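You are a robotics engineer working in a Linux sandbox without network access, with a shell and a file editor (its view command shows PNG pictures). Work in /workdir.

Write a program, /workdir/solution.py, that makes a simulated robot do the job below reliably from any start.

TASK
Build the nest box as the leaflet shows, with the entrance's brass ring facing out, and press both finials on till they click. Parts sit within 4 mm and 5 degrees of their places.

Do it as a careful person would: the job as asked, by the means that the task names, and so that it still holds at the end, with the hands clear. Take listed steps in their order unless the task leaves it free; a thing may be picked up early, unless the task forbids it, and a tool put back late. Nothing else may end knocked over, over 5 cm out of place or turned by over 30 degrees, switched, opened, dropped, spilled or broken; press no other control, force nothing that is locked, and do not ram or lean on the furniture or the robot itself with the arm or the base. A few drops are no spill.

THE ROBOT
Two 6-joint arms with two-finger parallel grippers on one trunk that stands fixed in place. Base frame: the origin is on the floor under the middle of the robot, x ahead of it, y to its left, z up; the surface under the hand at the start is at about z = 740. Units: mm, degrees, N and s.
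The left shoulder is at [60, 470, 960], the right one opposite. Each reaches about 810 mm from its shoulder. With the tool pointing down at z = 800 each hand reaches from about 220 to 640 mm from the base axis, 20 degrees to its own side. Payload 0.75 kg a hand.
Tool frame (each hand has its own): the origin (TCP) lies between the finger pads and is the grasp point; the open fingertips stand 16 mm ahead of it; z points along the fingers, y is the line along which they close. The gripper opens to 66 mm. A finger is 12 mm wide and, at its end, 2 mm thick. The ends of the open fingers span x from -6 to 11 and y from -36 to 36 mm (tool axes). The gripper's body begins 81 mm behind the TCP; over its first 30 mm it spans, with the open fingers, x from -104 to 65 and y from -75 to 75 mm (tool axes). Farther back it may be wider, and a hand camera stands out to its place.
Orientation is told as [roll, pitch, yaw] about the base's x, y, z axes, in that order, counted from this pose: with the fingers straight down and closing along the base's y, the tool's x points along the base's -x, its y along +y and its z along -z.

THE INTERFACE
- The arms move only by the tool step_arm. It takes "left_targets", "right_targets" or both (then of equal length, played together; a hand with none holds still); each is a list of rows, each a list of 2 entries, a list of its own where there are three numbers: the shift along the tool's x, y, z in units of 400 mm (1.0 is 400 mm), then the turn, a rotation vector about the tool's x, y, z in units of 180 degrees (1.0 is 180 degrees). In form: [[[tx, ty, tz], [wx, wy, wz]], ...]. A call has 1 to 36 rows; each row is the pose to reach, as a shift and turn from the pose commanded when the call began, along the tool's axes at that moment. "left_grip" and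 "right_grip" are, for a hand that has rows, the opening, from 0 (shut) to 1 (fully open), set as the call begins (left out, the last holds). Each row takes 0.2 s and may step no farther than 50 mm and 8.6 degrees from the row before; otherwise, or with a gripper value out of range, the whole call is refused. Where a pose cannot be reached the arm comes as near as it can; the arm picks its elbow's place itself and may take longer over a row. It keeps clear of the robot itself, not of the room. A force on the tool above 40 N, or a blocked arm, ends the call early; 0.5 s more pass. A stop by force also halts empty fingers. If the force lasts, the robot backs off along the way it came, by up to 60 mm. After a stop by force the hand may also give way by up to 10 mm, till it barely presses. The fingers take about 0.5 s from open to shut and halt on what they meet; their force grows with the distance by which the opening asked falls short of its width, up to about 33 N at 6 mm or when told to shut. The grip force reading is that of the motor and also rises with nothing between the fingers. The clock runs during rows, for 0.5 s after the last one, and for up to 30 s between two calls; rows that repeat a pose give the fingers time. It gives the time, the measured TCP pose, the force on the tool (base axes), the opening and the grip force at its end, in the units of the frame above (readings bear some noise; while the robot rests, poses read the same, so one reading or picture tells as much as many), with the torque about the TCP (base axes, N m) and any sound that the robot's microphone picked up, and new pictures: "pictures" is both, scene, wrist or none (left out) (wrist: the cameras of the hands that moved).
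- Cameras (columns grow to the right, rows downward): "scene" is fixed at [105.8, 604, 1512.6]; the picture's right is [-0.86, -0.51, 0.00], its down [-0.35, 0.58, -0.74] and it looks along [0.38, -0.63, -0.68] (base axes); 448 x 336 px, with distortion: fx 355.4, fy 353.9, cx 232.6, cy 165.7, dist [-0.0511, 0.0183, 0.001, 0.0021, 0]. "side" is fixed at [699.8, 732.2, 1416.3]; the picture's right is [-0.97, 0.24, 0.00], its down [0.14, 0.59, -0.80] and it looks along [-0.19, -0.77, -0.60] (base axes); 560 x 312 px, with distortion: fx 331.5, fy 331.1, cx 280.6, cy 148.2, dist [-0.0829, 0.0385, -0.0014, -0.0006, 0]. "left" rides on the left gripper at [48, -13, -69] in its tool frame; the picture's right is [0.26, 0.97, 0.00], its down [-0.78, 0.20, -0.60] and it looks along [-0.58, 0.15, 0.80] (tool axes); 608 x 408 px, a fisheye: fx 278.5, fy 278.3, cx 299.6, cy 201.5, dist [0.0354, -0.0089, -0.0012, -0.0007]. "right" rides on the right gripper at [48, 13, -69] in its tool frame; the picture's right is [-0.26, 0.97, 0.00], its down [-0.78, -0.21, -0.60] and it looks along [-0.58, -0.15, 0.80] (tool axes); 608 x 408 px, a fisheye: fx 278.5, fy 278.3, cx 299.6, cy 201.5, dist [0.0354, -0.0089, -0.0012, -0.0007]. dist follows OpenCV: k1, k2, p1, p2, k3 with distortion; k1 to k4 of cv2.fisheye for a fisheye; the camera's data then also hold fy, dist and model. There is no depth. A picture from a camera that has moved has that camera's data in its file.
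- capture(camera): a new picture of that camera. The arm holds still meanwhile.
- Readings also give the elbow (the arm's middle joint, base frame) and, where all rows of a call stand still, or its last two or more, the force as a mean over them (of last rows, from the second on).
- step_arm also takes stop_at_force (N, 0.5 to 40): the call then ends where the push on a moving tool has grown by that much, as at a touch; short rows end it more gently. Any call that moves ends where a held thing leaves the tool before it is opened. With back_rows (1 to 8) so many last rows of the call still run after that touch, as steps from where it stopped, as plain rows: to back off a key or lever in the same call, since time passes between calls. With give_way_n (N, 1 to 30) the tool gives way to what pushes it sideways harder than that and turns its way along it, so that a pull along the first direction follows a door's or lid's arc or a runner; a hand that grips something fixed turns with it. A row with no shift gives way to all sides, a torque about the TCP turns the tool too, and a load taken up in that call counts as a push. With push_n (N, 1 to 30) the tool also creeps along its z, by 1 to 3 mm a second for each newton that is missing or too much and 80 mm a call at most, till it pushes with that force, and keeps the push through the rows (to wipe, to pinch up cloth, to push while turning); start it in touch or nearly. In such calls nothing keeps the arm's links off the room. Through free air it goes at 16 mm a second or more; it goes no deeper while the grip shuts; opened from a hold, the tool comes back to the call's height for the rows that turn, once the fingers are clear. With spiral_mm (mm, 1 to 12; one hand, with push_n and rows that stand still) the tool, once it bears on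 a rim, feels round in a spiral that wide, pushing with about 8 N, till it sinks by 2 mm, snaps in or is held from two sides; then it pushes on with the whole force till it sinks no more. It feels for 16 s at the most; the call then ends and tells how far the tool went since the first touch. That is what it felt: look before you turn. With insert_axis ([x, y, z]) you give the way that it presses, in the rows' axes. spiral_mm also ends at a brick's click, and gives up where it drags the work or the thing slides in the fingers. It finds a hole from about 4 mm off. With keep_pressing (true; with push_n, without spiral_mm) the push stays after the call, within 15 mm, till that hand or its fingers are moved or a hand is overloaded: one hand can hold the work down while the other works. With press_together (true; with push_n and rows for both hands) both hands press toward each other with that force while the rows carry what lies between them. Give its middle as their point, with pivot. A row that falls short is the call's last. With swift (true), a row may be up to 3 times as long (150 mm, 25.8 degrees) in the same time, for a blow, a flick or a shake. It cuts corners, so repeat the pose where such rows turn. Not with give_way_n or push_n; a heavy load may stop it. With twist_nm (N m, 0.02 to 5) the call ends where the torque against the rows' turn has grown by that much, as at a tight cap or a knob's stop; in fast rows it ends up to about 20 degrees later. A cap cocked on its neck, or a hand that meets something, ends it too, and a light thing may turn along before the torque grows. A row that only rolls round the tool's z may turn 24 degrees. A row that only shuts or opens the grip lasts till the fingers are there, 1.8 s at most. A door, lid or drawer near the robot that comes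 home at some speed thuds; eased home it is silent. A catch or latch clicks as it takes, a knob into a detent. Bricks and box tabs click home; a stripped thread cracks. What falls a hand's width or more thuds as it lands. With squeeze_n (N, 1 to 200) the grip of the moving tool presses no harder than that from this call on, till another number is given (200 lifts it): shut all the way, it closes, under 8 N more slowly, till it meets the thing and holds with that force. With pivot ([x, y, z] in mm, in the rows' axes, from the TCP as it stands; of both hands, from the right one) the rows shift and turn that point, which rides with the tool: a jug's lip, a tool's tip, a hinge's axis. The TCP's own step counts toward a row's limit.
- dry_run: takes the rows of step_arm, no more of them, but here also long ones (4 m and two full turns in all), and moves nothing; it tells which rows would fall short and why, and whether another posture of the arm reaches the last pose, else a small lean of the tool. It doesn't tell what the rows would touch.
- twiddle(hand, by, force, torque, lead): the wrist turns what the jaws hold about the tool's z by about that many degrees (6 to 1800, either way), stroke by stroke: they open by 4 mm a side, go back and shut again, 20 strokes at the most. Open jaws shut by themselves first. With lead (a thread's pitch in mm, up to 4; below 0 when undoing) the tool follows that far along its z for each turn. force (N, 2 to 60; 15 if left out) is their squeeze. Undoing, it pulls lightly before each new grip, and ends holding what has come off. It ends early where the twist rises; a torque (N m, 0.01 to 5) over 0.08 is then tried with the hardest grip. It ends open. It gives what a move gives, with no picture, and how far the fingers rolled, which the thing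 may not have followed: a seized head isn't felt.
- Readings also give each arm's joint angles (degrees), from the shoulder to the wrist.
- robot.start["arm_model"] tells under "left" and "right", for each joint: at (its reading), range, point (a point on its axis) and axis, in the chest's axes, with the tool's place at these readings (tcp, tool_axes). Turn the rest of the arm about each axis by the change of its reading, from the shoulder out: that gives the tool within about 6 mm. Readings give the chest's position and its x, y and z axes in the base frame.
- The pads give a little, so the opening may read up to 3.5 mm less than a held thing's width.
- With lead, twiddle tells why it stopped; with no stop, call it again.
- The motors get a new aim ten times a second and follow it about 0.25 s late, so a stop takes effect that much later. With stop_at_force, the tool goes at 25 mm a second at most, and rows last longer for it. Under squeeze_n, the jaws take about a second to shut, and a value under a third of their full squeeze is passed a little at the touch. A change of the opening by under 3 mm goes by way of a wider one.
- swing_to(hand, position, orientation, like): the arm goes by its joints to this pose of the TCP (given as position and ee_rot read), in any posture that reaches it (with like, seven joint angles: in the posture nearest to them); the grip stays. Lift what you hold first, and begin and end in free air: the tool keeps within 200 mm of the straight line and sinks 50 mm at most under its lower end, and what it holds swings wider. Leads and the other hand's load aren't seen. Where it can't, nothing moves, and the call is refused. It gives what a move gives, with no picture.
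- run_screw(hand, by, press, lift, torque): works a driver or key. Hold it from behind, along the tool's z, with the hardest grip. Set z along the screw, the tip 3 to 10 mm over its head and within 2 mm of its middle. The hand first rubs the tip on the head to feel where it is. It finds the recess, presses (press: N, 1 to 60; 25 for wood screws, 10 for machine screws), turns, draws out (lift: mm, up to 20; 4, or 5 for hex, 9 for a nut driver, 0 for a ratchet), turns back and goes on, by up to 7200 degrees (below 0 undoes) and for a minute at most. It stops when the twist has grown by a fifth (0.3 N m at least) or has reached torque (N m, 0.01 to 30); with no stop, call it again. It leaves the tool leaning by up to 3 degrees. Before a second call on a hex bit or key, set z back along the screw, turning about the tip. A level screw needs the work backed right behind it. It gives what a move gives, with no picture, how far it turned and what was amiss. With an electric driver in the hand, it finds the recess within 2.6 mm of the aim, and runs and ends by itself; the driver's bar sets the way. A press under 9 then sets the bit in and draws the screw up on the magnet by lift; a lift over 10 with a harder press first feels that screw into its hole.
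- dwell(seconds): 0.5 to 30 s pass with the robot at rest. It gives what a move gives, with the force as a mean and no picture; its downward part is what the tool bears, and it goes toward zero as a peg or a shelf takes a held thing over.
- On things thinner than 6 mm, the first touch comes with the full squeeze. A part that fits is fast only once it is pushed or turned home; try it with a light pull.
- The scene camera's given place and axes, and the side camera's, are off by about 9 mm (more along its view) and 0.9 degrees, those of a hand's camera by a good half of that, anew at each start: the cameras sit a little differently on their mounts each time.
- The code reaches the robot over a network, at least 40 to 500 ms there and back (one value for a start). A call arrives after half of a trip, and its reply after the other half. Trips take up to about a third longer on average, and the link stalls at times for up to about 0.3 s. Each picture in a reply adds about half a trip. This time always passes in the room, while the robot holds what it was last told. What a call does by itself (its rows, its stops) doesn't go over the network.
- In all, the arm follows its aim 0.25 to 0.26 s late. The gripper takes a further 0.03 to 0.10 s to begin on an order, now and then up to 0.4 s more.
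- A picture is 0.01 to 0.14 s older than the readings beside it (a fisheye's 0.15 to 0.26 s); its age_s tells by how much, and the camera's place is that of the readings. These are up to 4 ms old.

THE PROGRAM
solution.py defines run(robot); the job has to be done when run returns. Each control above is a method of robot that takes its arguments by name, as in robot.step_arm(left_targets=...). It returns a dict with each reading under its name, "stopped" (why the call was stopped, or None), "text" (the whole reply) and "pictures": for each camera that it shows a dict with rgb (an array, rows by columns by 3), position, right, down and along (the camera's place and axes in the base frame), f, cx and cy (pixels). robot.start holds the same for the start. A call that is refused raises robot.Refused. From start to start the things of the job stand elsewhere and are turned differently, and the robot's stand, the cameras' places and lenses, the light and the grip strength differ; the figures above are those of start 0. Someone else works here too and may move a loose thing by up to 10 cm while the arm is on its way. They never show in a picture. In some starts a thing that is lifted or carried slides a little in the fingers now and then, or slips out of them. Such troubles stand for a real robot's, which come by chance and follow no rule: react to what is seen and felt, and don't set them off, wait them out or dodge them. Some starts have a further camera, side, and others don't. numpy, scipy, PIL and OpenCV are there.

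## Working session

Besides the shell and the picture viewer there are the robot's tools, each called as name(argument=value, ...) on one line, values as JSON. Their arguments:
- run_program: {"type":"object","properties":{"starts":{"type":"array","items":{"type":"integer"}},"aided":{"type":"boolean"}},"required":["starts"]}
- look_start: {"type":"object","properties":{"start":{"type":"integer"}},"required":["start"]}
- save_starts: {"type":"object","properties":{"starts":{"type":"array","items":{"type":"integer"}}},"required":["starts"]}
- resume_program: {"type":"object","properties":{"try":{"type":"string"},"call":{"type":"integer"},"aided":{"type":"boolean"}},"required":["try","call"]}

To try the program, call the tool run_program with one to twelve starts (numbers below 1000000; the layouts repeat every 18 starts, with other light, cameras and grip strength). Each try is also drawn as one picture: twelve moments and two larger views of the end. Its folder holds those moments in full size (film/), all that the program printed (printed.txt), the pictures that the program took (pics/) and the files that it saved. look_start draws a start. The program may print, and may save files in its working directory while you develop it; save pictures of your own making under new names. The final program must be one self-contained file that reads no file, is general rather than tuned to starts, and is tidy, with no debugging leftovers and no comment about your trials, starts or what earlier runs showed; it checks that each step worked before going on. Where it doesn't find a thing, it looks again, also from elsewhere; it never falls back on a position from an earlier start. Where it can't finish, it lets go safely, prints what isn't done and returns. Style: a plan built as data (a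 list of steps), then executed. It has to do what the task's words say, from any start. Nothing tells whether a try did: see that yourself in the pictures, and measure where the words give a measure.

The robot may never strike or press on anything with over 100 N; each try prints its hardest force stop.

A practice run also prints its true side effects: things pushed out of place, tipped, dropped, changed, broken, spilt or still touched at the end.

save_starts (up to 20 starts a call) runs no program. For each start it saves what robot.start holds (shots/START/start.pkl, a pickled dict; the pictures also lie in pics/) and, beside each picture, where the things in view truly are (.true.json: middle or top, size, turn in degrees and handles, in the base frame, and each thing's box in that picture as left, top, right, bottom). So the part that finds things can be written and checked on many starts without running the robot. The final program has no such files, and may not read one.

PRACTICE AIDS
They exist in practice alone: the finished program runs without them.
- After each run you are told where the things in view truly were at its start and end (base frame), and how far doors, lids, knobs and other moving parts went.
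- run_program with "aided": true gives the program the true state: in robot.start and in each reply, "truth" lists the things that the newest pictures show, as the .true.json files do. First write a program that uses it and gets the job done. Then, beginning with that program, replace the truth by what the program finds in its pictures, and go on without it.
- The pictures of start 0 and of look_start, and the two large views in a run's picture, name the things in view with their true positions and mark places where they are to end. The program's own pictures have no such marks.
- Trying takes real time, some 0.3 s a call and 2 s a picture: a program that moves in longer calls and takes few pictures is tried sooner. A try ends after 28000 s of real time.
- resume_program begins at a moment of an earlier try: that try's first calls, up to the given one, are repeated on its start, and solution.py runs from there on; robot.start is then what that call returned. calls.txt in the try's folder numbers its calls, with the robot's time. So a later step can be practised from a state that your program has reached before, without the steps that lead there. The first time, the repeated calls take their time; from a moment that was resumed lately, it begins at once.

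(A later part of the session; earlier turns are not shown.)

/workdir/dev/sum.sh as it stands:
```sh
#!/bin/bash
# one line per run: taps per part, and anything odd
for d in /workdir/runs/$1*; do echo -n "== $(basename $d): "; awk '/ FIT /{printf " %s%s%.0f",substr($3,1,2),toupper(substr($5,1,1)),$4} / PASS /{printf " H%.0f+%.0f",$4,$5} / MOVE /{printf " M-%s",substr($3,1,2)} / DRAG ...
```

run_program(starts=[95,100,101,102,103,104,105,106,107,90,96,99], aided=true)

```text
start 95: the program ran to its end; ended at 283 s after 113 calls; force stops 0; side effects: none; picture: runs/024_start95/film.png
truly, at the start (base frame, mm): mortised floor board middle [517.0, 137.0, 749.0], turned -7.0 degrees; grooved post middle [377.0, 265.0, 828.0], turned -90.0 degrees; grooved post middle [443.0, 265.0, 828.0], turned 90.0 degrees; grooved post middle [508.0, 265.0, 828.0], turned 0.0 degrees; grooved post middle [572.0, 265.0, 828.0], turned -90.0 degrees; entrance wall middle [460.0, 355.0, 817.0], turned 0.0 degrees; plain wall middle [460.0, 405.0, 817.0], turned 0.0 degrees; plain wall middle [460.0, 455.0, 817.0], turned 0.0 degrees; plain wall middle [460.0, 505.0, 817.0], turned 0.0 degrees; walnut perch middle [342.0, 142.0, 746.0], turned -121.0 degrees; pine gable middle [483.0, -72.0, 791.0], turned -68.0 degrees; pine gable middle [590.0, -114.0, 791.0], turned -92.0 degrees; teal roof board middle [490.0, -235.0, 803.0], turned -3.0 degrees; teal roof board middle [490.0, -285.0, 803.0], turned -3.0 degrees; white ridge bar middle [401.0, -89.0, 751.0], turned -94.0 degrees; red finial middle [287.0, -64.0, 756.0], turned -150.0 degrees
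truly, at the end (base frame, mm): mortised floor board middle [517.0, 137.0, 749.0], turned -7.0 degrees; grooved post middle [377.0, 265.0, 828.0], turned -90.0 degrees; grooved post middle [443.0, 265.0, 828.0], turned 90.0 degrees; grooved post middle [508.0, 265.0, 828.0], turned 0.0 degrees; grooved post middle [572.0, 265.0, 828.0], turned -90.0 degrees; entrance wall middle [460.0, 355.0, 817.0], turned 0.0 degrees; plain wall middle [460.0, 405.0, 817.0], turned 0.0 degrees; plain wall middle [460.0, 455.0, 817.0], turned 0.0 degrees; plain wall middle [460.0, 505.0, 817.0], turned 0.0 degrees; walnut perch middle [314.0, 234.0, 746.0], turned -116.0 degrees; pine gable middle [459.0, -451.0, 791.0], turned 0.0 degrees; pine gable middle [590.0, -114.0, 791.0], turned -92.0 degrees; teal roof board middle [490.0, -235.0, 803.0], turned -3.0 degrees; teal roof board middle [490.0, -285.0, 803.0], turned -3.0 degrees; white ridge bar middle [313.0, 480.0, 751.0], turned 90.0 degrees; red finial middle [281.0, 267.0, 756.0], turned -10.0 degrees
Stopped: found no way to clear the table
Not done: bring the floor board within reach; fit the far right post; fit the far left post; fit the near right post; fit the near left post; fit the right wall; fit the back wall; fit the left wall; fit the entrance wall; fit the perch; fit the back gable; fit the front gable; fit the left roof board; fit the right roof board; fit the ridge bar; fit the back finial; fit the front finial; take the hands clear
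real 404 cpu 45

start 100: the program ran to its end; ended at 1068 s after 505 calls; force stops 0; side effects: none; picture: runs/024_start100/film.png
truly, at the start (base frame, mm): mortised floor board middle [434.0, 2.0, 749.0], turned -176.0 degrees; grooved post middle [377.0, 165.0, 828.0], turned -90.0 degrees; grooved post middle [443.0, 165.0, 828.0], turned 90.0 degrees; grooved post middle [508.0, 165.0, 828.0], turned 0.0 degrees; grooved post middle [572.0, 165.0, 828.0], turned -90.0 degrees; entrance wall middle [460.0, 255.0, 817.0], turned 0.0 degrees; plain wall middle [460.0, 305.0, 817.0], turned 0.0 degrees; plain wall middle [460.0, 355.0, 817.0], turned 0.0 degrees; plain wall middle [460.0, 405.0, 817.0], turned 0.0 degrees; walnut perch middle [303.0, -64.0, 746.0], turned -81.0 degrees; pine gable middle [473.0, -214.0, 791.0], turned -115.0 degrees; pine gable middle [561.0, -132.0, 791.0], turned -92.0 degrees; teal roof board middle [490.0, -335.0, 803.0], turned -3.0 degrees; teal roof board middle [490.0, -385.0, 803.0], turned -3.0 degrees; white ridge bar middle [386.0, -203.0, 751.0], turned 92.0 degrees; red finial middle [315.0, -130.0, 756.0], turned -90.0 degrees
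truly, at the end (base frame, mm): mortised floor board middle [368.0, 41.0, 749.0], turned 175.0 degrees; grooved post middle [420.0, -19.0, 826.0], turned 86.0 degrees; grooved post middle [429.0, 93.0, 826.0], turned 176.0 degrees; grooved post middle [308.0, -10.0, 826.0], turned -5.0 degrees; grooved post middle [317.0, 102.0, 826.0], turned -95.0 degrees; entrance wall middle [313.0, 46.0, 827.0], turned -95.0 degrees; plain wall middle [373.0, 97.0, 827.0], turned 176.0 degrees; plain wall middle [424.0, 37.0, 827.0], turned 85.0 degrees; plain wall middle [364.0, -15.0, 827.0], turned 176.0 degrees; walnut perch middle [299.0, 47.0, 817.0], turned -93.0 degrees; pine gable middle [312.0, 45.0, 949.0], turned 85.0 degrees; pine gable middle [424.0, 37.0, 949.0], turned -94.0 degrees; teal roof board middle [364.0, -16.0, 933.0], turned 86.0 degrees; teal roof board middle [372.0, 99.0, 933.0], turned 86.0 degrees; white ridge bar middle [368.0, 41.0, 980.0], turned 175.0 degrees; red finial middle [424.0, 37.0, 1008.0], turned -174.0 degrees
The nest box is built, and both finials have clicked.
real 1733 cpu 76

start 101: the program ran to its end; ended at 1205 s after 576 calls; force stops 0; side effects: none; picture: runs/024_start101/film.png
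truly, at the start (base frame, mm): mortised floor board middle [458.0, 52.0, 749.0], turned 100.0 degrees; grooved post middle [377.0, 215.0, 828.0], turned -90.0 degrees; grooved post middle [442.0, 215.0, 828.0], turned 90.0 degrees; grooved post middle [507.0, 215.0, 828.0], turned 0.0 degrees; grooved post middle [572.0, 215.0, 828.0], turned -90.0 degrees; entrance wall middle [460.0, 305.0, 817.0], turned 0.0 degrees; plain wall middle [460.0, 355.0, 817.0], turned 0.0 degrees; plain wall middle [460.0, 405.0, 817.0], turned 0.0 degrees; plain wall middle [460.0, 455.0, 817.0], turned 0.0 degrees; walnut perch middle [355.0, -78.0, 746.0], turned -66.0 degrees; pine gable middle [443.0, -138.0, 791.0], turned -92.0 degrees; pine gable middle [589.0, -121.0, 791.0], turned -86.0 degrees; teal roof board middle [490.0, -285.0, 803.0], turned -3.0 degrees; teal roof board middle [490.0, -335.0, 803.0], turned -3.0 degrees; white ridge bar middle [325.0, -284.0, 751.0], turned 113.0 degrees; red finial middle [278.0, -35.0, 756.0], turned 121.0 degrees
truly, at the end (base frame, mm): mortised floor board middle [392.0, 44.0, 749.0], turned 86.0 degrees; grooved post middle [444.0, -16.0, 826.0], turned 86.0 degrees; grooved post middle [333.0, -8.0, 826.0], turned -4.0 degrees; grooved post middle [451.0, 97.0, 826.0], turned 177.0 degrees; grooved post middle [339.0, 103.0, 826.0], turned -93.0 degrees; entrance wall middle [336.0, 48.0, 827.0], turned -94.0 degrees; plain wall middle [396.0, 100.0, 827.0], turned 176.0 degrees; plain wall middle [448.0, 41.0, 827.0], turned 86.0 degrees; plain wall middle [389.0, -12.0, 827.0], turned 176.0 degrees; walnut perch middle [323.0, 49.0, 817.0], turned -92.0 degrees; pine gable middle [448.0, 40.0, 950.0], turned -94.0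 degrees; pine gable middle [336.0, 48.0, 949.0], turned 86.0 degrees; teal roof board middle [388.0, -14.0, 933.0], turned 86.0 degrees; teal roof board middle [396.0, 102.0, 933.0], turned 86.0 degrees; white ridge bar middle [392.0, 44.0, 980.0], turned -4.0 degrees; red finial middle [448.0, 40.0, 1008.0], turned -120.0 degrees
The nest box is built, and both finials have clicked.
real 1964 cpu 95

start 102: the program ran to its end; ended at 1135 s after 513 calls; force stops 0; side effects: none; picture: runs/024_start102/film.png
truly, at the start (base frame, mm): mortised floor board middle [464.0, 25.0, 749.0], turned -91.0 degrees; grooved post middle [377.0, 215.0, 828.0], turned -90.0 degrees; grooved post middle [443.0, 215.0, 828.0], turned 90.0 degrees; grooved post middle [508.0, 215.0, 828.0], turned 0.0 degrees; grooved post middle [572.0, 215.0, 828.0], turned -90.0 degrees; entrance wall middle [460.0, 305.0, 817.0], turned 0.0 degrees; plain wall middle [460.0, 355.0, 817.0], turned 0.0 degrees; plain wall middle [460.0, 405.0, 817.0], turned 0.0 degrees; plain wall middle [460.0, 455.0, 817.0], turned 0.0 degrees; walnut perch middle [349.0, 159.0, 746.0], turned -88.0 degrees; pine gable middle [474.0, -156.0, 791.0], turned -87.0 degrees; pine gable middle [593.0, -117.0, 791.0], turned -90.0 degrees; teal roof board middle [490.0, -285.0, 803.0], turned -3.0 degrees; teal roof board middle [490.0, -335.0, 803.0], turned -3.0 degrees; white ridge bar middle [390.0, -165.0, 751.0], turned -90.0 degrees; red finial middle [281.0, -227.0, 756.0], turned -46.0 degrees
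truly, at the end (base frame, mm): mortised floor board middle [364.0, 51.0, 749.0], turned -94.0 degrees; grooved post middle [416.0, -9.0, 826.0], turned 86.0 degrees; grooved post middle [423.0, 103.0, 826.0], turned 176.0 degrees; grooved post middle [304.0, -2.0, 826.0], turned -4.0 degrees; grooved post middle [311.0, 111.0, 826.0], turned -94.0 degrees; entrance wall middle [308.0, 54.0, 827.0], turned -94.0 degrees; plain wall middle [368.0, 107.0, 827.0], turned 176.0 degrees; plain wall middle [419.0, 46.0, 827.0], turned 86.0 degrees; plain wall middle [360.0, -5.0, 827.0], turned 176.0 degrees; walnut perch middle [294.0, 55.0, 817.0], turned -93.0 degrees; pine gable middle [419.0, 47.0, 950.0], turned -94.0 degrees; pine gable middle [308.0, 55.0, 950.0], turned -94.0 degrees; teal roof board middle [367.0, 108.0, 933.0], turned 86.0 degrees; teal roof board middle [359.0, -7.0, 933.0], turned 86.0 degrees; white ridge bar middle [364.0, 51.0, 980.0], turned -4.0 degrees; red finial middle [308.0, 55.0, 1008.0], turned -124.0 degrees
The nest box is built, and both finials have clicked.
real 1773 cpu 81

start 103: the program ran to its end; ended at 1273 s after 542 calls; force stops 0; side effects: none; picture: runs/024_start103/film.png
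truly, at the start (base frame, mm): mortised floor board middle [506.0, -10.0, 749.0], turned 170.0 degrees; grooved post middle [327.0, 165.0, 828.0], turned -90.0 degrees; grooved post middle [392.0, 165.0, 828.0], turned 90.0 degrees; grooved post middle [457.0, 165.0, 828.0], turned 0.0 degrees; grooved post middle [522.0, 165.0, 828.0], turned -90.0 degrees; entrance wall middle [410.0, 255.0, 817.0], turned 0.0 degrees; plain wall middle [410.0, 305.0, 817.0], turned 0.0 degrees; plain wall middle [410.0, 355.0, 817.0], turned 0.0 degrees; plain wall middle [410.0, 405.0, 817.0], turned 0.0 degrees; walnut perch middle [359.0, 13.0, 746.0], turned -57.0 degrees; pine gable middle [374.0, -126.0, 791.0], turned -85.0 degrees; pine gable middle [476.0, -199.0, 791.0], turned -73.0 degrees; teal roof board middle [440.0, -335.0, 803.0], turned -3.0 degrees; teal roof board middle [440.0, -385.0, 803.0], turned -3.0 degrees; white ridge bar middle [272.0, -147.0, 751.0], turned -93.0 degrees; red finial middle [349.0, 86.0, 756.0], turned -32.0 degrees
truly, at the end (base frame, mm): mortised floor board middle [381.0, 23.0, 749.0], turned 174.0 degrees; grooved post middle [431.0, -38.0, 826.0], turned 84.0 degrees; grooved post middle [443.0, 74.0, 826.0], turned 174.0 degrees; grooved post middle [320.0, -26.0, 826.0], turned -6.0 degrees; grooved post middle [332.0, 85.0, 826.0], turned -96.0 degrees; entrance wall middle [326.0, 30.0, 827.0], turned -96.0 degrees; plain wall middle [376.0, -32.0, 827.0], turned -6.0 degrees; plain wall middle [387.0, 79.0, 828.0], turned 174.0 degrees; plain wall middle [437.0, 18.0, 827.0], turned 84.0 degrees; walnut perch middle [313.0, 31.0, 817.0], turned -95.0 degrees; pine gable middle [437.0, 18.0, 950.0], turned 84.0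 degrees; pine gable middle [326.0, 30.0, 950.0], turned 84.0 degrees; teal roof board middle [387.0, 81.0, 933.0], turned 84.0 degrees; teal roof board middle [375.0, -34.0, 933.0], turned 84.0 degrees; white ridge bar middle [382.0, 24.0, 980.0], turned -7.0 degrees; red finial middle [437.0, 18.0, 1008.0], turned 57.0 degrees
The nest box is built, and both finials have clicked.
real 1970 cpu 84

start 104: the program ran to its end; ended at 1279 s after 615 calls; force stops 0; side effects: none; picture: runs/024_start104/film.png
truly, at the start (base frame, mm): mortised floor board middle [553.0, 80.0, 749.0], turned -3.0 degrees; grooved post middle [377.0, 215.0, 828.0], turned -90.0 degrees; grooved post middle [443.0, 215.0, 828.0], turned 90.0 degrees; grooved post middle [508.0, 215.0, 828.0], turned 0.0 degrees; grooved post middle [572.0, 215.0, 828.0], turned -90.0 degrees; entrance wall middle [460.0, 305.0, 817.0], turned 0.0 degrees; plain wall middle [460.0, 355.0, 817.0], turned 0.0 degrees; plain wall middle [460.0, 405.0, 817.0], turned 0.0 degrees; plain wall middle [460.0, 455.0, 817.0], turned 0.0 degrees; walnut perch middle [358.0, -61.0, 746.0], turned -83.0 degrees; pine gable middle [519.0, -173.0, 791.0], turned -95.0 degrees; pine gable middle [660.0, -109.0, 791.0], turned -127.0 degrees; teal roof board middle [490.0, -285.0, 803.0], turned -3.0 degrees; teal roof board middle [490.0, -335.0, 803.0], turned -3.0 degrees; white ridge bar middle [423.0, -129.0, 751.0], turned 91.0 degrees; red finial middle [285.0, 108.0, 756.0], turned 80.0 degrees
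truly, at the end (base frame, mm): mortised floor board middle [463.0, 32.0, 749.0], turned -1.0 degrees; grooved post middle [519.0, -25.0, 826.0], turned 89.0 degrees; grooved post middle [520.0, 87.0, 826.0], turned 179.0 degrees; grooved post middle [407.0, -24.0, 826.0], turned -1.0 degrees; grooved post middle [408.0, 88.0, 826.0], turned -91.0 degrees; entrance wall middle [408.0, 32.0, 827.0], turned -91.0 degrees; plain wall middle [464.0, 87.0, 827.0], turned -1.0 degrees; plain wall middle [519.0, 31.0, 827.0], turned 89.0 degrees; plain wall middle [463.0, -25.0, 827.0], turned 179.0 degrees; walnut perch middle [394.0, 32.0, 817.0], turned -89.0 degrees; pine gable middle [519.0, 31.0, 950.0], turned -91.0 degrees; pine gable middle [407.0, 32.0, 950.0], turned -91.0 degrees; teal roof board middle [462.0, -26.0, 933.0], turned 89.0 degrees; teal roof board middle [464.0, 89.0, 933.0], turned 89.0 degrees; white ridge bar middle [463.0, 32.0, 980.0], turned 179.0 degrees; red finial middle [407.0, 32.0, 1008.0], turned -75.0 degrees
The nest box is built, and both finials have clicked.
real 2100 cpu 102

start 105: the program ran to its end; ended at 1200 s after 513 calls; force stops 0; side effects: none; picture: runs/024_start105/film.png
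truly, at the start (base frame, mm): mortised floor board middle [452.0, 37.0, 749.0], turned 178.0 degrees; grooved post middle [377.0, 215.0, 828.0], turned -90.0 degrees; grooved post middle [443.0, 215.0, 828.0], turned 90.0 degrees; grooved post middle [508.0, 215.0, 828.0], turned 0.0 degrees; grooved post middle [572.0, 215.0, 828.0], turned -90.0 degrees; entrance wall middle [460.0, 305.0, 817.0], turned 0.0 degrees; plain wall middle [460.0, 355.0, 817.0], turned 0.0 degrees; plain wall middle [460.0, 405.0, 817.0], turned 0.0 degrees; plain wall middle [460.0, 455.0, 817.0], turned 0.0 degrees; walnut perch middle [308.0, 53.0, 746.0], turned -101.0 degrees; pine gable middle [477.0, -158.0, 791.0], turned -84.0 degrees; pine gable middle [579.0, -58.0, 791.0], turned -86.0 degrees; teal roof board middle [490.0, -285.0, 803.0], turned -3.0 degrees; teal roof board middle [490.0, -335.0, 803.0], turned -3.0 degrees; white ridge bar middle [400.0, -158.0, 751.0], turned -76.0 degrees; red finial middle [294.0, -40.0, 756.0], turned -112.0 degrees
truly, at the end (base frame, mm): mortised floor board middle [368.0, 55.0, 749.0], turned 177.0 degrees; grooved post middle [421.0, -5.0, 826.0], turned 87.0 degrees; grooved post middle [428.0, 107.0, 826.0], turned 176.0 degrees; grooved post middle [309.0, 2.0, 826.0], turned -4.0 degrees; grooved post middle [316.0, 114.0, 826.0], turned -94.0 degrees; entrance wall middle [313.0, 58.0, 827.0], turned -94.0 degrees; plain wall middle [372.0, 111.0, 827.0], turned 176.0 degrees; plain wall middle [424.0, 51.0, 827.0], turned 86.0 degrees; plain wall middle [365.0, -1.0, 827.0], turned 176.0 degrees; walnut perch middle [299.0, 59.0, 817.0], turned -92.0 degrees; pine gable middle [424.0, 51.0, 950.0], turned -94.0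 degrees; pine gable middle [312.0, 58.0, 950.0], turned -93.0 degrees; teal roof board middle [364.0, -3.0, 933.0], turned 87.0 degrees; teal roof board middle [372.0, 112.0, 933.0], turned 87.0 degrees; white ridge bar middle [368.0, 54.0, 980.0], turned -3.0 degrees; red finial middle [424.0, 51.0, 1008.0], turned 132.0 degrees
The nest box is built, and both finials have clicked.
real 1869 cpu 79

start 106: the program ran to its end; ended at 1103 s after 521 calls; force stops 0; side effects: none; picture: runs/024_start106/film.png
truly, at the start (base frame, mm): mortised floor board middle [523.0, -9.0, 749.0], turned -81.0 degrees; grooved post middle [327.0, 165.0, 828.0], turned -90.0 degrees; grooved post middle [393.0, 165.0, 828.0], turned 90.0 degrees; grooved post middle [458.0, 165.0, 828.0], turned 0.0 degrees; grooved post middle [522.0, 165.0, 828.0], turned -90.0 degrees; entrance wall middle [410.0, 255.0, 817.0], turned 0.0 degrees; plain wall middle [410.0, 305.0, 817.0], turned 0.0 degrees; plain wall middle [410.0, 355.0, 817.0], turned 0.0 degrees; plain wall middle [410.0, 405.0, 817.0], turned 0.0 degrees; walnut perch middle [281.0, -5.0, 746.0], turned -74.0 degrees; pine gable middle [431.0, -211.0, 791.0], turned -117.0 degrees; pine gable middle [521.0, -225.0, 791.0], turned -92.0 degrees; teal roof board middle [440.0, -335.0, 803.0], turned -3.0 degrees; teal roof board middle [440.0, -385.0, 803.0], turned -3.0 degrees; white ridge bar middle [305.0, -153.0, 751.0], turned -83.0 degrees; red finial middle [564.0, -265.0, 756.0], turned 85.0 degrees
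truly, at the end (base frame, mm): mortised floor board middle [368.0, 27.0, 749.0], turned -95.0 degrees; grooved post middle [418.0, -34.0, 826.0], turned 85.0 degrees; grooved post middle [428.0, 77.0, 826.0], turned 175.0 degrees; grooved post middle [306.0, -24.0, 826.0], turned -5.0 degrees; grooved post middle [317.0, 88.0, 826.0], turned -95.0 degrees; entrance wall middle [312.0, 32.0, 827.0], turned -95.0 degrees; plain wall middle [373.0, 82.0, 827.0], turned 175.0 degrees; plain wall middle [423.0, 22.0, 827.0], turned 85.0 degrees; plain wall middle [362.0, -29.0, 827.0], turned 175.0 degrees; walnut perch middle [298.0, 33.0, 817.0], turned -94.0 degrees; pine gable middle [423.0, 22.0, 949.0], turned 85.0 degrees; pine gable middle [311.0, 32.0, 950.0], turned -95.0 degrees; teal roof board middle [372.0, 85.0, 933.0], turned 85.0 degrees; teal roof board middle [362.0, -31.0, 933.0], turned 85.0 degrees; white ridge bar middle [367.0, 27.0, 980.0], turned -5.0 degrees; red finial middle [311.0, 32.0, 1008.0], turned 48.0 degrees
The nest box is built, and both finials have clicked.
real 1778 cpu 80

start 107: the program ran to its end; ended at 1071 s after 461 calls; force stops 0; side effects: none; picture: runs/024_start107/film.png
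truly, at the start (base frame, mm): mortised floor board middle [489.0, 0.0, 749.0], turned 180.0 degrees; grooved post middle [427.0, 165.0, 828.0], turned -90.0 degrees; grooved post middle [493.0, 165.0, 828.0], turned 90.0 degrees; grooved post middle [558.0, 165.0, 828.0], turned 0.0 degrees; grooved post middle [622.0, 165.0, 828.0], turned -90.0 degrees; entrance wall middle [510.0, 255.0, 817.0], turned 0.0 degrees; plain wall middle [510.0, 305.0, 817.0], turned 0.0 degrees; plain wall middle [510.0, 355.0, 817.0], turned 0.0 degrees; plain wall middle [510.0, 405.0, 817.0], turned 0.0 degrees; walnut perch middle [367.0, -20.0, 746.0], turned -94.0 degrees; pine gable middle [547.0, -221.0, 791.0], turned -69.0 degrees; pine gable middle [633.0, -212.0, 791.0], turned -95.0 degrees; teal roof board middle [540.0, -335.0, 803.0], turned -3.0 degrees; teal roof board middle [540.0, -385.0, 803.0], turned -3.0 degrees; white ridge bar middle [448.0, -187.0, 751.0], turned -84.0 degrees; red finial middle [328.0, -153.0, 756.0], turned 143.0 degrees
truly, at the end (base frame, mm): mortised floor board middle [386.0, 30.0, 749.0], turned 173.0 degrees; grooved post middle [448.0, 79.0, 826.0], turned 173.0 degrees; grooved post middle [435.0, -32.0, 826.0], turned 84.0 degrees; grooved post middle [324.0, -20.0, 826.0], turned -7.0 degrees; grooved post middle [336.0, 92.0, 826.0], turned -97.0 degrees; entrance wall middle [330.0, 36.0, 827.0], turned -97.0 degrees; plain wall middle [379.0, -26.0, 827.0], turned -6.0 degrees; plain wall middle [392.0, 85.0, 828.0], turned 174.0 degrees; plain wall middle [441.0, 24.0, 827.0], turned 83.0 degrees; walnut perch middle [317.0, 38.0, 817.0], turned -95.0 degrees; pine gable middle [441.0, 24.0, 950.0], turned 84.0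 degrees; pine gable middle [330.0, 36.0, 950.0], turned -96.0 degrees; teal roof board middle [391.0, 87.0, 933.0], turned 84.0 degrees; teal roof board middle [379.0, -28.0, 933.0], turned 84.0 degrees; white ridge bar middle [554.0, -239.0, 767.0], turned -89.0 degrees; red finial middle [328.0, -153.0, 756.0], turned 143.0 degrees
Stopped: things are not where they were
Not done: fit the ridge bar; fit the back finial; fit the front finial; take the hands clear
real 1662 cpu 79

start 90: the program ran to its end; ended at 1364 s after 575 calls; force stops 0; side effects: none; picture: runs/024_start90/film.png
truly, at the start (base frame, mm): mortised floor board middle [560.0, 15.0, 749.0], turned -86.0 degrees; grooved post middle [427.0, 165.0, 828.0], turned -90.0 degrees; grooved post middle [493.0, 165.0, 828.0], turned 90.0 degrees; grooved post middle [558.0, 165.0, 828.0], turned 0.0 degrees; grooved post middle [622.0, 165.0, 828.0], turned -90.0 degrees; entrance wall middle [510.0, 255.0, 817.0], turned 0.0 degrees; plain wall middle [510.0, 305.0, 817.0], turned 0.0 degrees; plain wall middle [510.0, 355.0, 817.0], turned 0.0 degrees; plain wall middle [510.0, 405.0, 817.0], turned 0.0 degrees; walnut perch middle [410.0, -64.0, 746.0], turned -82.0 degrees; pine gable middle [545.0, -169.0, 791.0], turned -86.0 degrees; pine gable middle [624.0, -224.0, 791.0], turned -83.0 degrees; teal roof board middle [540.0, -335.0, 803.0], turned -3.0 degrees; teal roof board middle [540.0, -385.0, 803.0], turned -3.0 degrees; white ridge bar middle [405.0, -160.0, 751.0], turned -171.0 degrees; red finial middle [677.0, -300.0, 756.0], turned -51.0 degrees
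truly, at the end (base frame, mm): mortised floor board middle [392.0, 33.0, 749.0], turned -95.0 degrees; grooved post middle [452.0, 84.0, 826.0], turned 175.0 degrees; grooved post middle [443.0, -28.0, 826.0], turned 85.0 degrees; grooved post middle [331.0, -18.0, 826.0], turned -5.0 degrees; grooved post middle [341.0, 94.0, 826.0], turned -95.0 degrees; entrance wall middle [336.0, 38.0, 827.0], turned -95.0 degrees; plain wall middle [387.0, -23.0, 827.0], turned -5.0 degrees; plain wall middle [447.0, 29.0, 827.0], turned -95.0 degrees; plain wall middle [396.0, 89.0, 827.0], turned 175.0 degrees; walnut perch middle [322.0, 39.0, 817.0], turned -93.0 degrees; pine gable middle [448.0, 29.0, 950.0], turned -95.0 degrees; pine gable middle [336.0, 38.0, 950.0], turned -95.0 degrees; teal roof board middle [396.0, 91.0, 933.0], turned 85.0 degrees; teal roof board middle [387.0, -24.0, 933.0], turned 85.0 degrees; white ridge bar middle [392.0, 33.0, 980.0], turned -4.0 degrees; red finial middle [448.0, 29.0, 1008.0], turned 24.0 degrees
The nest box is built, and both finials have clicked.
real 2019 cpu 86

start 96: the program ran to its end; ended at 764 s after 320 calls; force stops 0; side effects: none; picture: runs/024_start96/film.png
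truly, at the start (base frame, mm): mortised floor board middle [485.0, 88.0, 749.0], turned 101.0 degrees; grooved post middle [377.0, 215.0, 828.0], turned -90.0 degrees; grooved post middle [443.0, 215.0, 828.0], turned 90.0 degrees; grooved post middle [508.0, 215.0, 828.0], turned 0.0 degrees; grooved post middle [572.0, 215.0, 828.0], turned -90.0 degrees; entrance wall middle [460.0, 305.0, 817.0], turned 0.0 degrees; plain wall middle [460.0, 355.0, 817.0], turned 0.0 degrees; plain wall middle [460.0, 405.0, 817.0], turned 0.0 degrees; plain wall middle [460.0, 455.0, 817.0], turned 0.0 degrees; walnut perch middle [286.0, 72.0, 746.0], turned -72.0 degrees; pine gable middle [494.0, -159.0, 791.0], turned -102.0 degrees; pine gable middle [553.0, -139.0, 791.0], turned -86.0 degrees; teal roof board middle [490.0, -285.0, 803.0], turned -3.0 degrees; teal roof board middle [490.0, -335.0, 803.0], turned -3.0 degrees; white ridge bar middle [403.0, -124.0, 751.0], turned 72.0 degrees; red finial middle [557.0, -37.0, 756.0], turned -89.0 degrees
truly, at the end (base frame, mm): mortised floor board middle [365.0, 54.0, 749.0], turned 84.0 degrees; grooved post middle [415.0, -8.0, 826.0], turned 84.0 degrees; grooved post middle [427.0, 103.0, 826.0], turned 173.0 degrees; grooved post middle [303.0, 4.0, 826.0], turned -6.0 degrees; grooved post middle [316.0, 116.0, 826.0], turned -96.0 degrees; entrance wall middle [460.0, 305.0, 817.0], turned 0.0 degrees; plain wall middle [371.0, 110.0, 827.0], turned 174.0 degrees; plain wall middle [421.0, 47.0, 827.0], turned 84.0 degrees; plain wall middle [359.0, -2.0, 827.0], turned 174.0 degrees; walnut perch middle [418.0, 611.0, 746.0], turned -130.0 degrees; pine gable middle [494.0, -159.0, 791.0], turned -102.0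 degrees; pine gable middle [553.0, -139.0, 791.0], turned -86.0 degrees; teal roof board middle [490.0, -285.0, 803.0], turned -3.0 degrees; teal roof board middle [490.0, -335.0, 803.0], turned -3.0 degrees; white ridge bar middle [341.0, -208.0, 751.0], turned 61.0 degrees; red finial middle [557.0, -37.0, 756.0], turned -89.0 degrees
Stopped: the wall has fallen flat and cannot be picked up
Not done: fit the left wall; fit the entrance wall; fit the perch; fit the back gable; fit the front gable; fit the left roof board; fit the right roof board; fit the ridge bar; fit the back finial; fit the front finial; take the hands clear
real 1124 cpu 65

start 99: the program ran to its end; ended at 1482 s after 656 calls; force stops 0; side effects: none; picture: runs/024_start99/film.png
truly, at the start (base frame, mm): mortised floor board middle [534.0, -32.0, 749.0], turned 105.0 degrees; grooved post middle [427.0, 115.0, 828.0], turned -90.0 degrees; grooved post middle [492.0, 115.0, 828.0], turned 90.0 degrees; grooved post middle [557.0, 115.0, 828.0], turned 0.0 degrees; grooved post middle [622.0, 115.0, 828.0], turned -90.0 degrees; entrance wall middle [510.0, 205.0, 817.0], turned 0.0 degrees; plain wall middle [510.0, 255.0, 817.0], turned 0.0 degrees; plain wall middle [510.0, 305.0, 817.0], turned 0.0 degrees; plain wall middle [510.0, 355.0, 817.0], turned 0.0 degrees; walnut perch middle [393.0, 17.0, 746.0], turned -70.0 degrees; pine gable middle [543.0, -232.0, 791.0], turned -107.0 degrees; pine gable middle [644.0, -247.0, 791.0], turned -106.0 degrees; teal roof board middle [540.0, -385.0, 803.0], turned -3.0 degrees; teal roof board middle [540.0, -435.0, 803.0], turned -3.0 degrees; white ridge bar middle [438.0, -243.0, 751.0], turned -96.0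 degrees; red finial middle [352.0, -211.0, 756.0], turned 58.0 degrees
truly, at the end (base frame, mm): mortised floor board middle [439.0, -16.0, 749.0], turned 83.0 degrees; grooved post middle [488.0, -78.0, 826.0], turned 83.0 degrees; grooved post middle [501.0, 33.0, 826.0], turned 173.0 degrees; grooved post middle [377.0, -65.0, 826.0], turned -7.0 degrees; grooved post middle [390.0, 47.0, 826.0], turned -97.0 degrees; entrance wall middle [383.0, -9.0, 827.0], turned -97.0 degrees; plain wall middle [432.0, -71.0, 827.0], turned 173.0 degrees; plain wall middle [495.0, -22.0, 827.0], turned -97.0 degrees; plain wall middle [446.0, 40.0, 827.0], turned -7.0 degrees; walnut perch middle [370.0, -7.0, 817.0], turned -98.0 degrees; pine gable middle [494.0, -22.0, 950.0], turned -97.0 degrees; pine gable middle [383.0, -9.0, 950.0], turned -97.0 degrees; teal roof board middle [432.0, -73.0, 933.0], turned 83.0 degrees; teal roof board middle [445.0, 42.0, 933.0], turned 83.0 degrees; white ridge bar middle [439.0, -15.0, 980.0], turned 173.0 degrees; red finial middle [383.0, -9.0, 1008.0], turned -59.0 degrees
The nest box is built, and both finials have clicked.
real 2302 cpu 113
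```

```bash
cd /workdir && dev/sum.sh 024 | cut -c1-900; echo; grep -v "^ *File\|^    " runs/024_start95/notes.txt | cut -c1-170 | tail -70
```

```text
== 024_start100:  M-fi M-pe D poL2 poL0 poL0 poL1. waL5 waL2 waL0 enL0 peR1 gaR2. gaR4 roR0 H1+3 H3+3[453 0.55 0.61 -5.99] fiR2* fiR1* | call 505 t 1067.5
== 024_start101:  M-fi M-pe D poL1[87 0.85 4.51 -1.12] poL0 poL0 poL1 waL5[186 0.87 1.97 -2.77] waL2[216 0.89 0.9 -2.11] waL0 enL0 peR2 <278 TROUBLE things are not where they were> <282 reloc perch> peR2??? gaR5 M-ga gaR1 roR1 H1+3[475 0.77 3.6 -0.36] H2+2 fiL1 <533 TROUBLE could not make out the finial at its place>* fiR1* | call 576 t 1204.8
== 024_start102:  M-fi M-pe D poL1 poL0 poL0 poL1 waL4 waL2 waL0 enL0 peL0 M-ga gaR2 M-ga gaR1 roR1 H1+3 H3+2 fiL1* fiR1* | call 513 t 1134.9
== 024_start103:  M-ga M-fi M-pe D poL1[106 0.86 6.08 -0.38][107 0.81 6.05 -0.28] <107 TROUBLE the post was not seen to stay in its place> poL0 poL0. poL0 waL8[234 0.98 2.61 -2.39] waL4 waL0 enL0[320 0.35 4.08 0.47] peL0 gaR1 gaR1 roR0 H1+2 H6+2 fiL1* fiR1* | call 542 t 1273.0
== 024_start104:  M-ri M-fi M-pe D poL1 poL0 poL0. poL0 waL5 waL2 waL0 enL0 peR1?????? <393 TROUBLE the perch would not go into its place>? H4+5 gaR5 roR3 H1+3 riL3 fiR6* fiL1* | call 615 t 1278.6
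== 024_start105:  M-fi M-pe D poL1 poL0 poL0 poL1 waL4 waL2 waL0 enL0 peL0 M-ga gaR2 M-ga gaR1 roR1 H1+3 H3+3 fiR2* fiR1* | call 513 t 1200.2
== 024_start106:  M-ri M-pe D poL2.. poL0 poL0 poL0.. waL7 waL3 waL0 enL0 peR1 gaR4 gaR2 roR0 H1+3? riL1 fiR2* fiR1* | call 521 t 1102.9
== 024_start107:  M-pe D poL2? poL0. poL1 poL2 waL9 waL10 waL0 enL0[272 0.76 3.02 -0.86] peR1 gaR6 M-ga gaR1 roR0 H1+3 H3+3 <423   ! stopped in row 9 (right hand): the held thing left the tool; the commanded pose is> <423 TROUBLE the ridge left the fingers> <430 reloc ridge> H2+4 <433 TROUBLE things are not where they were> <437 reloc ridge> H5+3 <439 TROUBLE things are not where they were> <443 reloc ridge> H2+5 <446 TROUBLE things are not where they were> <450 reloc ridge> H2+5 <453 TROUBLE things are not where they were> <457 reloc ridge> H8+1 <459 TROUBLE things are not where they were> <    raise Trouble('things are not where they were')> <<run_path>.Trouble: things are not where they were> | call 461 t 1070.8
== 024_start90:  M-pe D poL2 <54 TROUBLE-DROP post [394.3 463.6 818.9]> <60 TROUBLE the post left the fingers> <67 reloc post> poL2 poL0 poL1 poL2 waL9 waL7 waL0 enL0 peR1 gaR2 M-ga gaR1 roR1 H1+3 H5+2 <440   ! stopped in row 6 (right hand): the held thing left the tool; the commanded pose is> <440 TROUBLE the ridge left the fingers> H5+4 <453   ! stopped in row 6 (right hand): the held thing left the tool; the commanded pose is> <453 TROUBLE the ridge left the fingers> H7+4 <467   ! stopped in row 1 (right hand): the held thing left the tool; the commanded pose is> <467 TROUBLE the ridge left the fingers> H7+5 fiR2 <517 TROUBLE-DROP finial [ 399.1 -412.2  804.6]> <522 TROUBLE the finial left the fingers> <530 reloc finial> fiR2* fiR2* | call 575 t 1363.4
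== 024_start95:  M-ri M-ga M-fi M-fi M-fi M-pe <108 TROUBLE things are not where they were> <112 reloc perch> <112 TROUBLE found no way to clear the table> <113 TROUBLE found no way to clear the table> <113 TROUBLE found no way to clear the table> <113 TROUBLE found no way to clear the table> <113 TROUBLE found no way to clear the table> <    raise Trouble('found no way to clear the table')> <<run_path>.Trouble: found no way to clear the table> | call 113 t 283.1
== 024_start96:  M-ri M-fi M-pe D poL1 <90 TROUBLE-DROP post [354.6 497.4 816.8]> <95 TROUBLE the post left the fingers> <103 reloc post> poL4. poL0 poL0 poL1 waL3 waL2 waL0.[311 0.69 8.5 1.1][312 0.67 6.33 5.25] <312 TROUBLE the wall was not seen to stay in its place> <316 TROUBLE things are not where they were> <319 TROUBLE the wall has fallen flat and cannot be picked up> | call 320 t 763.6
== 024_start99:  M-fi M-pe D H4+8 <71 TROUBLE-NODROP post> poL1 <107 TROUBLE-DROP post [532.9 475.8 801.1]> <112 TROUBLE the post left the fingers> <120 reloc post> poL3 poL2 poL3 H4+5 waL10 waL1 enL1 peL1????? gaR4 H7+5 roR0 H1+3 riR5 fiR2 <572 TROUBLE-DROP finial [ 525.8 -283.8  804.2]> <578 TROUBLE the finial left the fingers> <608 reloc finial> fiR3* fiR13* | call 656 t 1481.8

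21   cover 1211.9
21 STEP 0
21 KEPT k0 time 43.1
21 SITE [365.  45.]
21 MOVE ridge left 3.9 [31.   0.  20.1] [399.1 -87.4 751. ] [310. 480.] -90.0
23   sighted 0.91 331 [ 0.1  0.1  0.   0.  -0.  -0. ]
25   at grip 1.17 -0.46
26   width 44.9 32.9
28   held 0.93 [-0.5  0.   0.4 -0.   0.2 -0.6] 44.9
32   held 0.95 [-0.5  0.1  0.4 -0.1  0.1 -0.7] 44.9
34   down [-0.8 -0.2  0.2 -0.2 -0.  -0. ]
38 MOVED 0.96 [-1.  -0.7 -0.   0.   0.   0. ]
38 MOVE gable right 2.37 [-4.6  0.  49.2] [481.8 -70.2 791.5] [ 460. -450.] 180.0
40   sighted 0.82 400 [ 0.4  0.1 -0.  -0.   0.  -0.1]
42   at grip 2.14 0.4
43   at grip 1.4 -0.98
44   width 22.9 32.4
46   held 0.85 [-0.6  0.1 -0.1 -0.4 -0.2  0.1] 22.9
48   held 0.87 [-0.8  0.   0.  -0.2 -0.1  0.2] 22.9
50   down [ 2.6 -0.5 -0.3 -0.1 -0.6 -0.1]
54 MOVED 0.78 [ 2.1  0.1 -0.   0.  -0.  -0.3]
54 MOVE finial right 4.99 [-3.4 -0.9 20.8] [550.4  -8.2 756.5] [ 340. -120.] 150.0
56   sighted 0.81 153 [ 0.1 -0.   0.  -0.   0.  -0.1]
58   at grip 2.82 -2.15
59   at grip 1.24 -0.15
60   width 20.8 33.1
62   held 0.75 [-1.7 -0.1  0.5 -0.4 -1.5 -0.3] 20.8
66   held 0.68 [-1.3 -0.  -0.2 -0.5 -3.1 -0.7] 20.8
68   down [ 1.7 -2.1 -0.6 -0.2 -0.3  0. ]
72 MOVED 0.79 [ 1.1 -2.2  0.   0.  -0.   0.5]
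72 MOVE finial right 0.05 [ 2.6 -1.5 21. ] [ 338.9 -117.8  756.5] [ 340. -150.] 180.0
74   sighted 0.87 120 [-0.1  0.1 -0.  -0.   0.   0.1]
76   at grip 2.32 0.83
77   at grip 1.0 0.44
78   width 21.1 32.7
80   held 0.74 [-0.1  0.  -1.9 -0.  -1.1 -0.1] 21.1
82   held 0.88 [-0.2  0.  -1.7 -0.2 -0.7 -0.2] 21.1
84   down [-0.3  0.6 -0.7  0.  -0.3  0. ]
88 MOVED 0.79 [-0.4  0.3 -0.   0.   0.  -0.1]
88 MOVE finial left 0.33 [ 0.4 -0.7 21.5] [285.6 -62.3 756.5] [280. 270.] 135.0
91   sighted 0.8 129 [-0. -0.  0. -0.  0. -0.]
93   at grip 0.56 2.4
94   at grip 0.91 0.29
95   width 21.0 32.7
97   held 0.63 [ 0.9 -0.2 -2.   0.2 -1.3  0.2] 21.0
100   held 0.77 [ 1.  -0.1 -1.7  0.2 -1.3  0.7] 21.0
102   down [ 0.2  0.3 -0.7  0.4 -0.  -0.3]
106 MOVED 0.77 [ 0.3  0.7 -0.   0.  -0.   0.7]
106 MOVE perch left 0.58 [-16.   0.  12.] [340.7 143.5 746.6] [610. 600.] -40.0
108    poor perch:0/83
108   sighted 0.0 83 [-0. -0. -0. -0. -0. -0.]
108 TROUBLE things are not where they were
112    poor perch:0/54
112   hunt wood 1.0 0.45 2.33
112   cover 448.5
112 RELOCATED perch [348.4 138.9 746.6] [321.1 231.1 746.6] 0.93 [ 0. -0.  1.]
112 SITE [365.  45.]
112 TROUBLE found no way to clear the table
113 SITE [365.  45.]
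113 TROUBLE found no way to clear the table
113 SITE [365.  45.]
113 TROUBLE found no way to clear the table
113 SITE [365.  45.]
113 TROUBLE found no way to clear the table
113 SITE [365.  45.]
113 TROUBLE found no way to clear the table
113 GIVE UP Traceback (most recent call last):
<run_path>.Trouble: found no way to clear the table

113 KEPT last time 283.1
```

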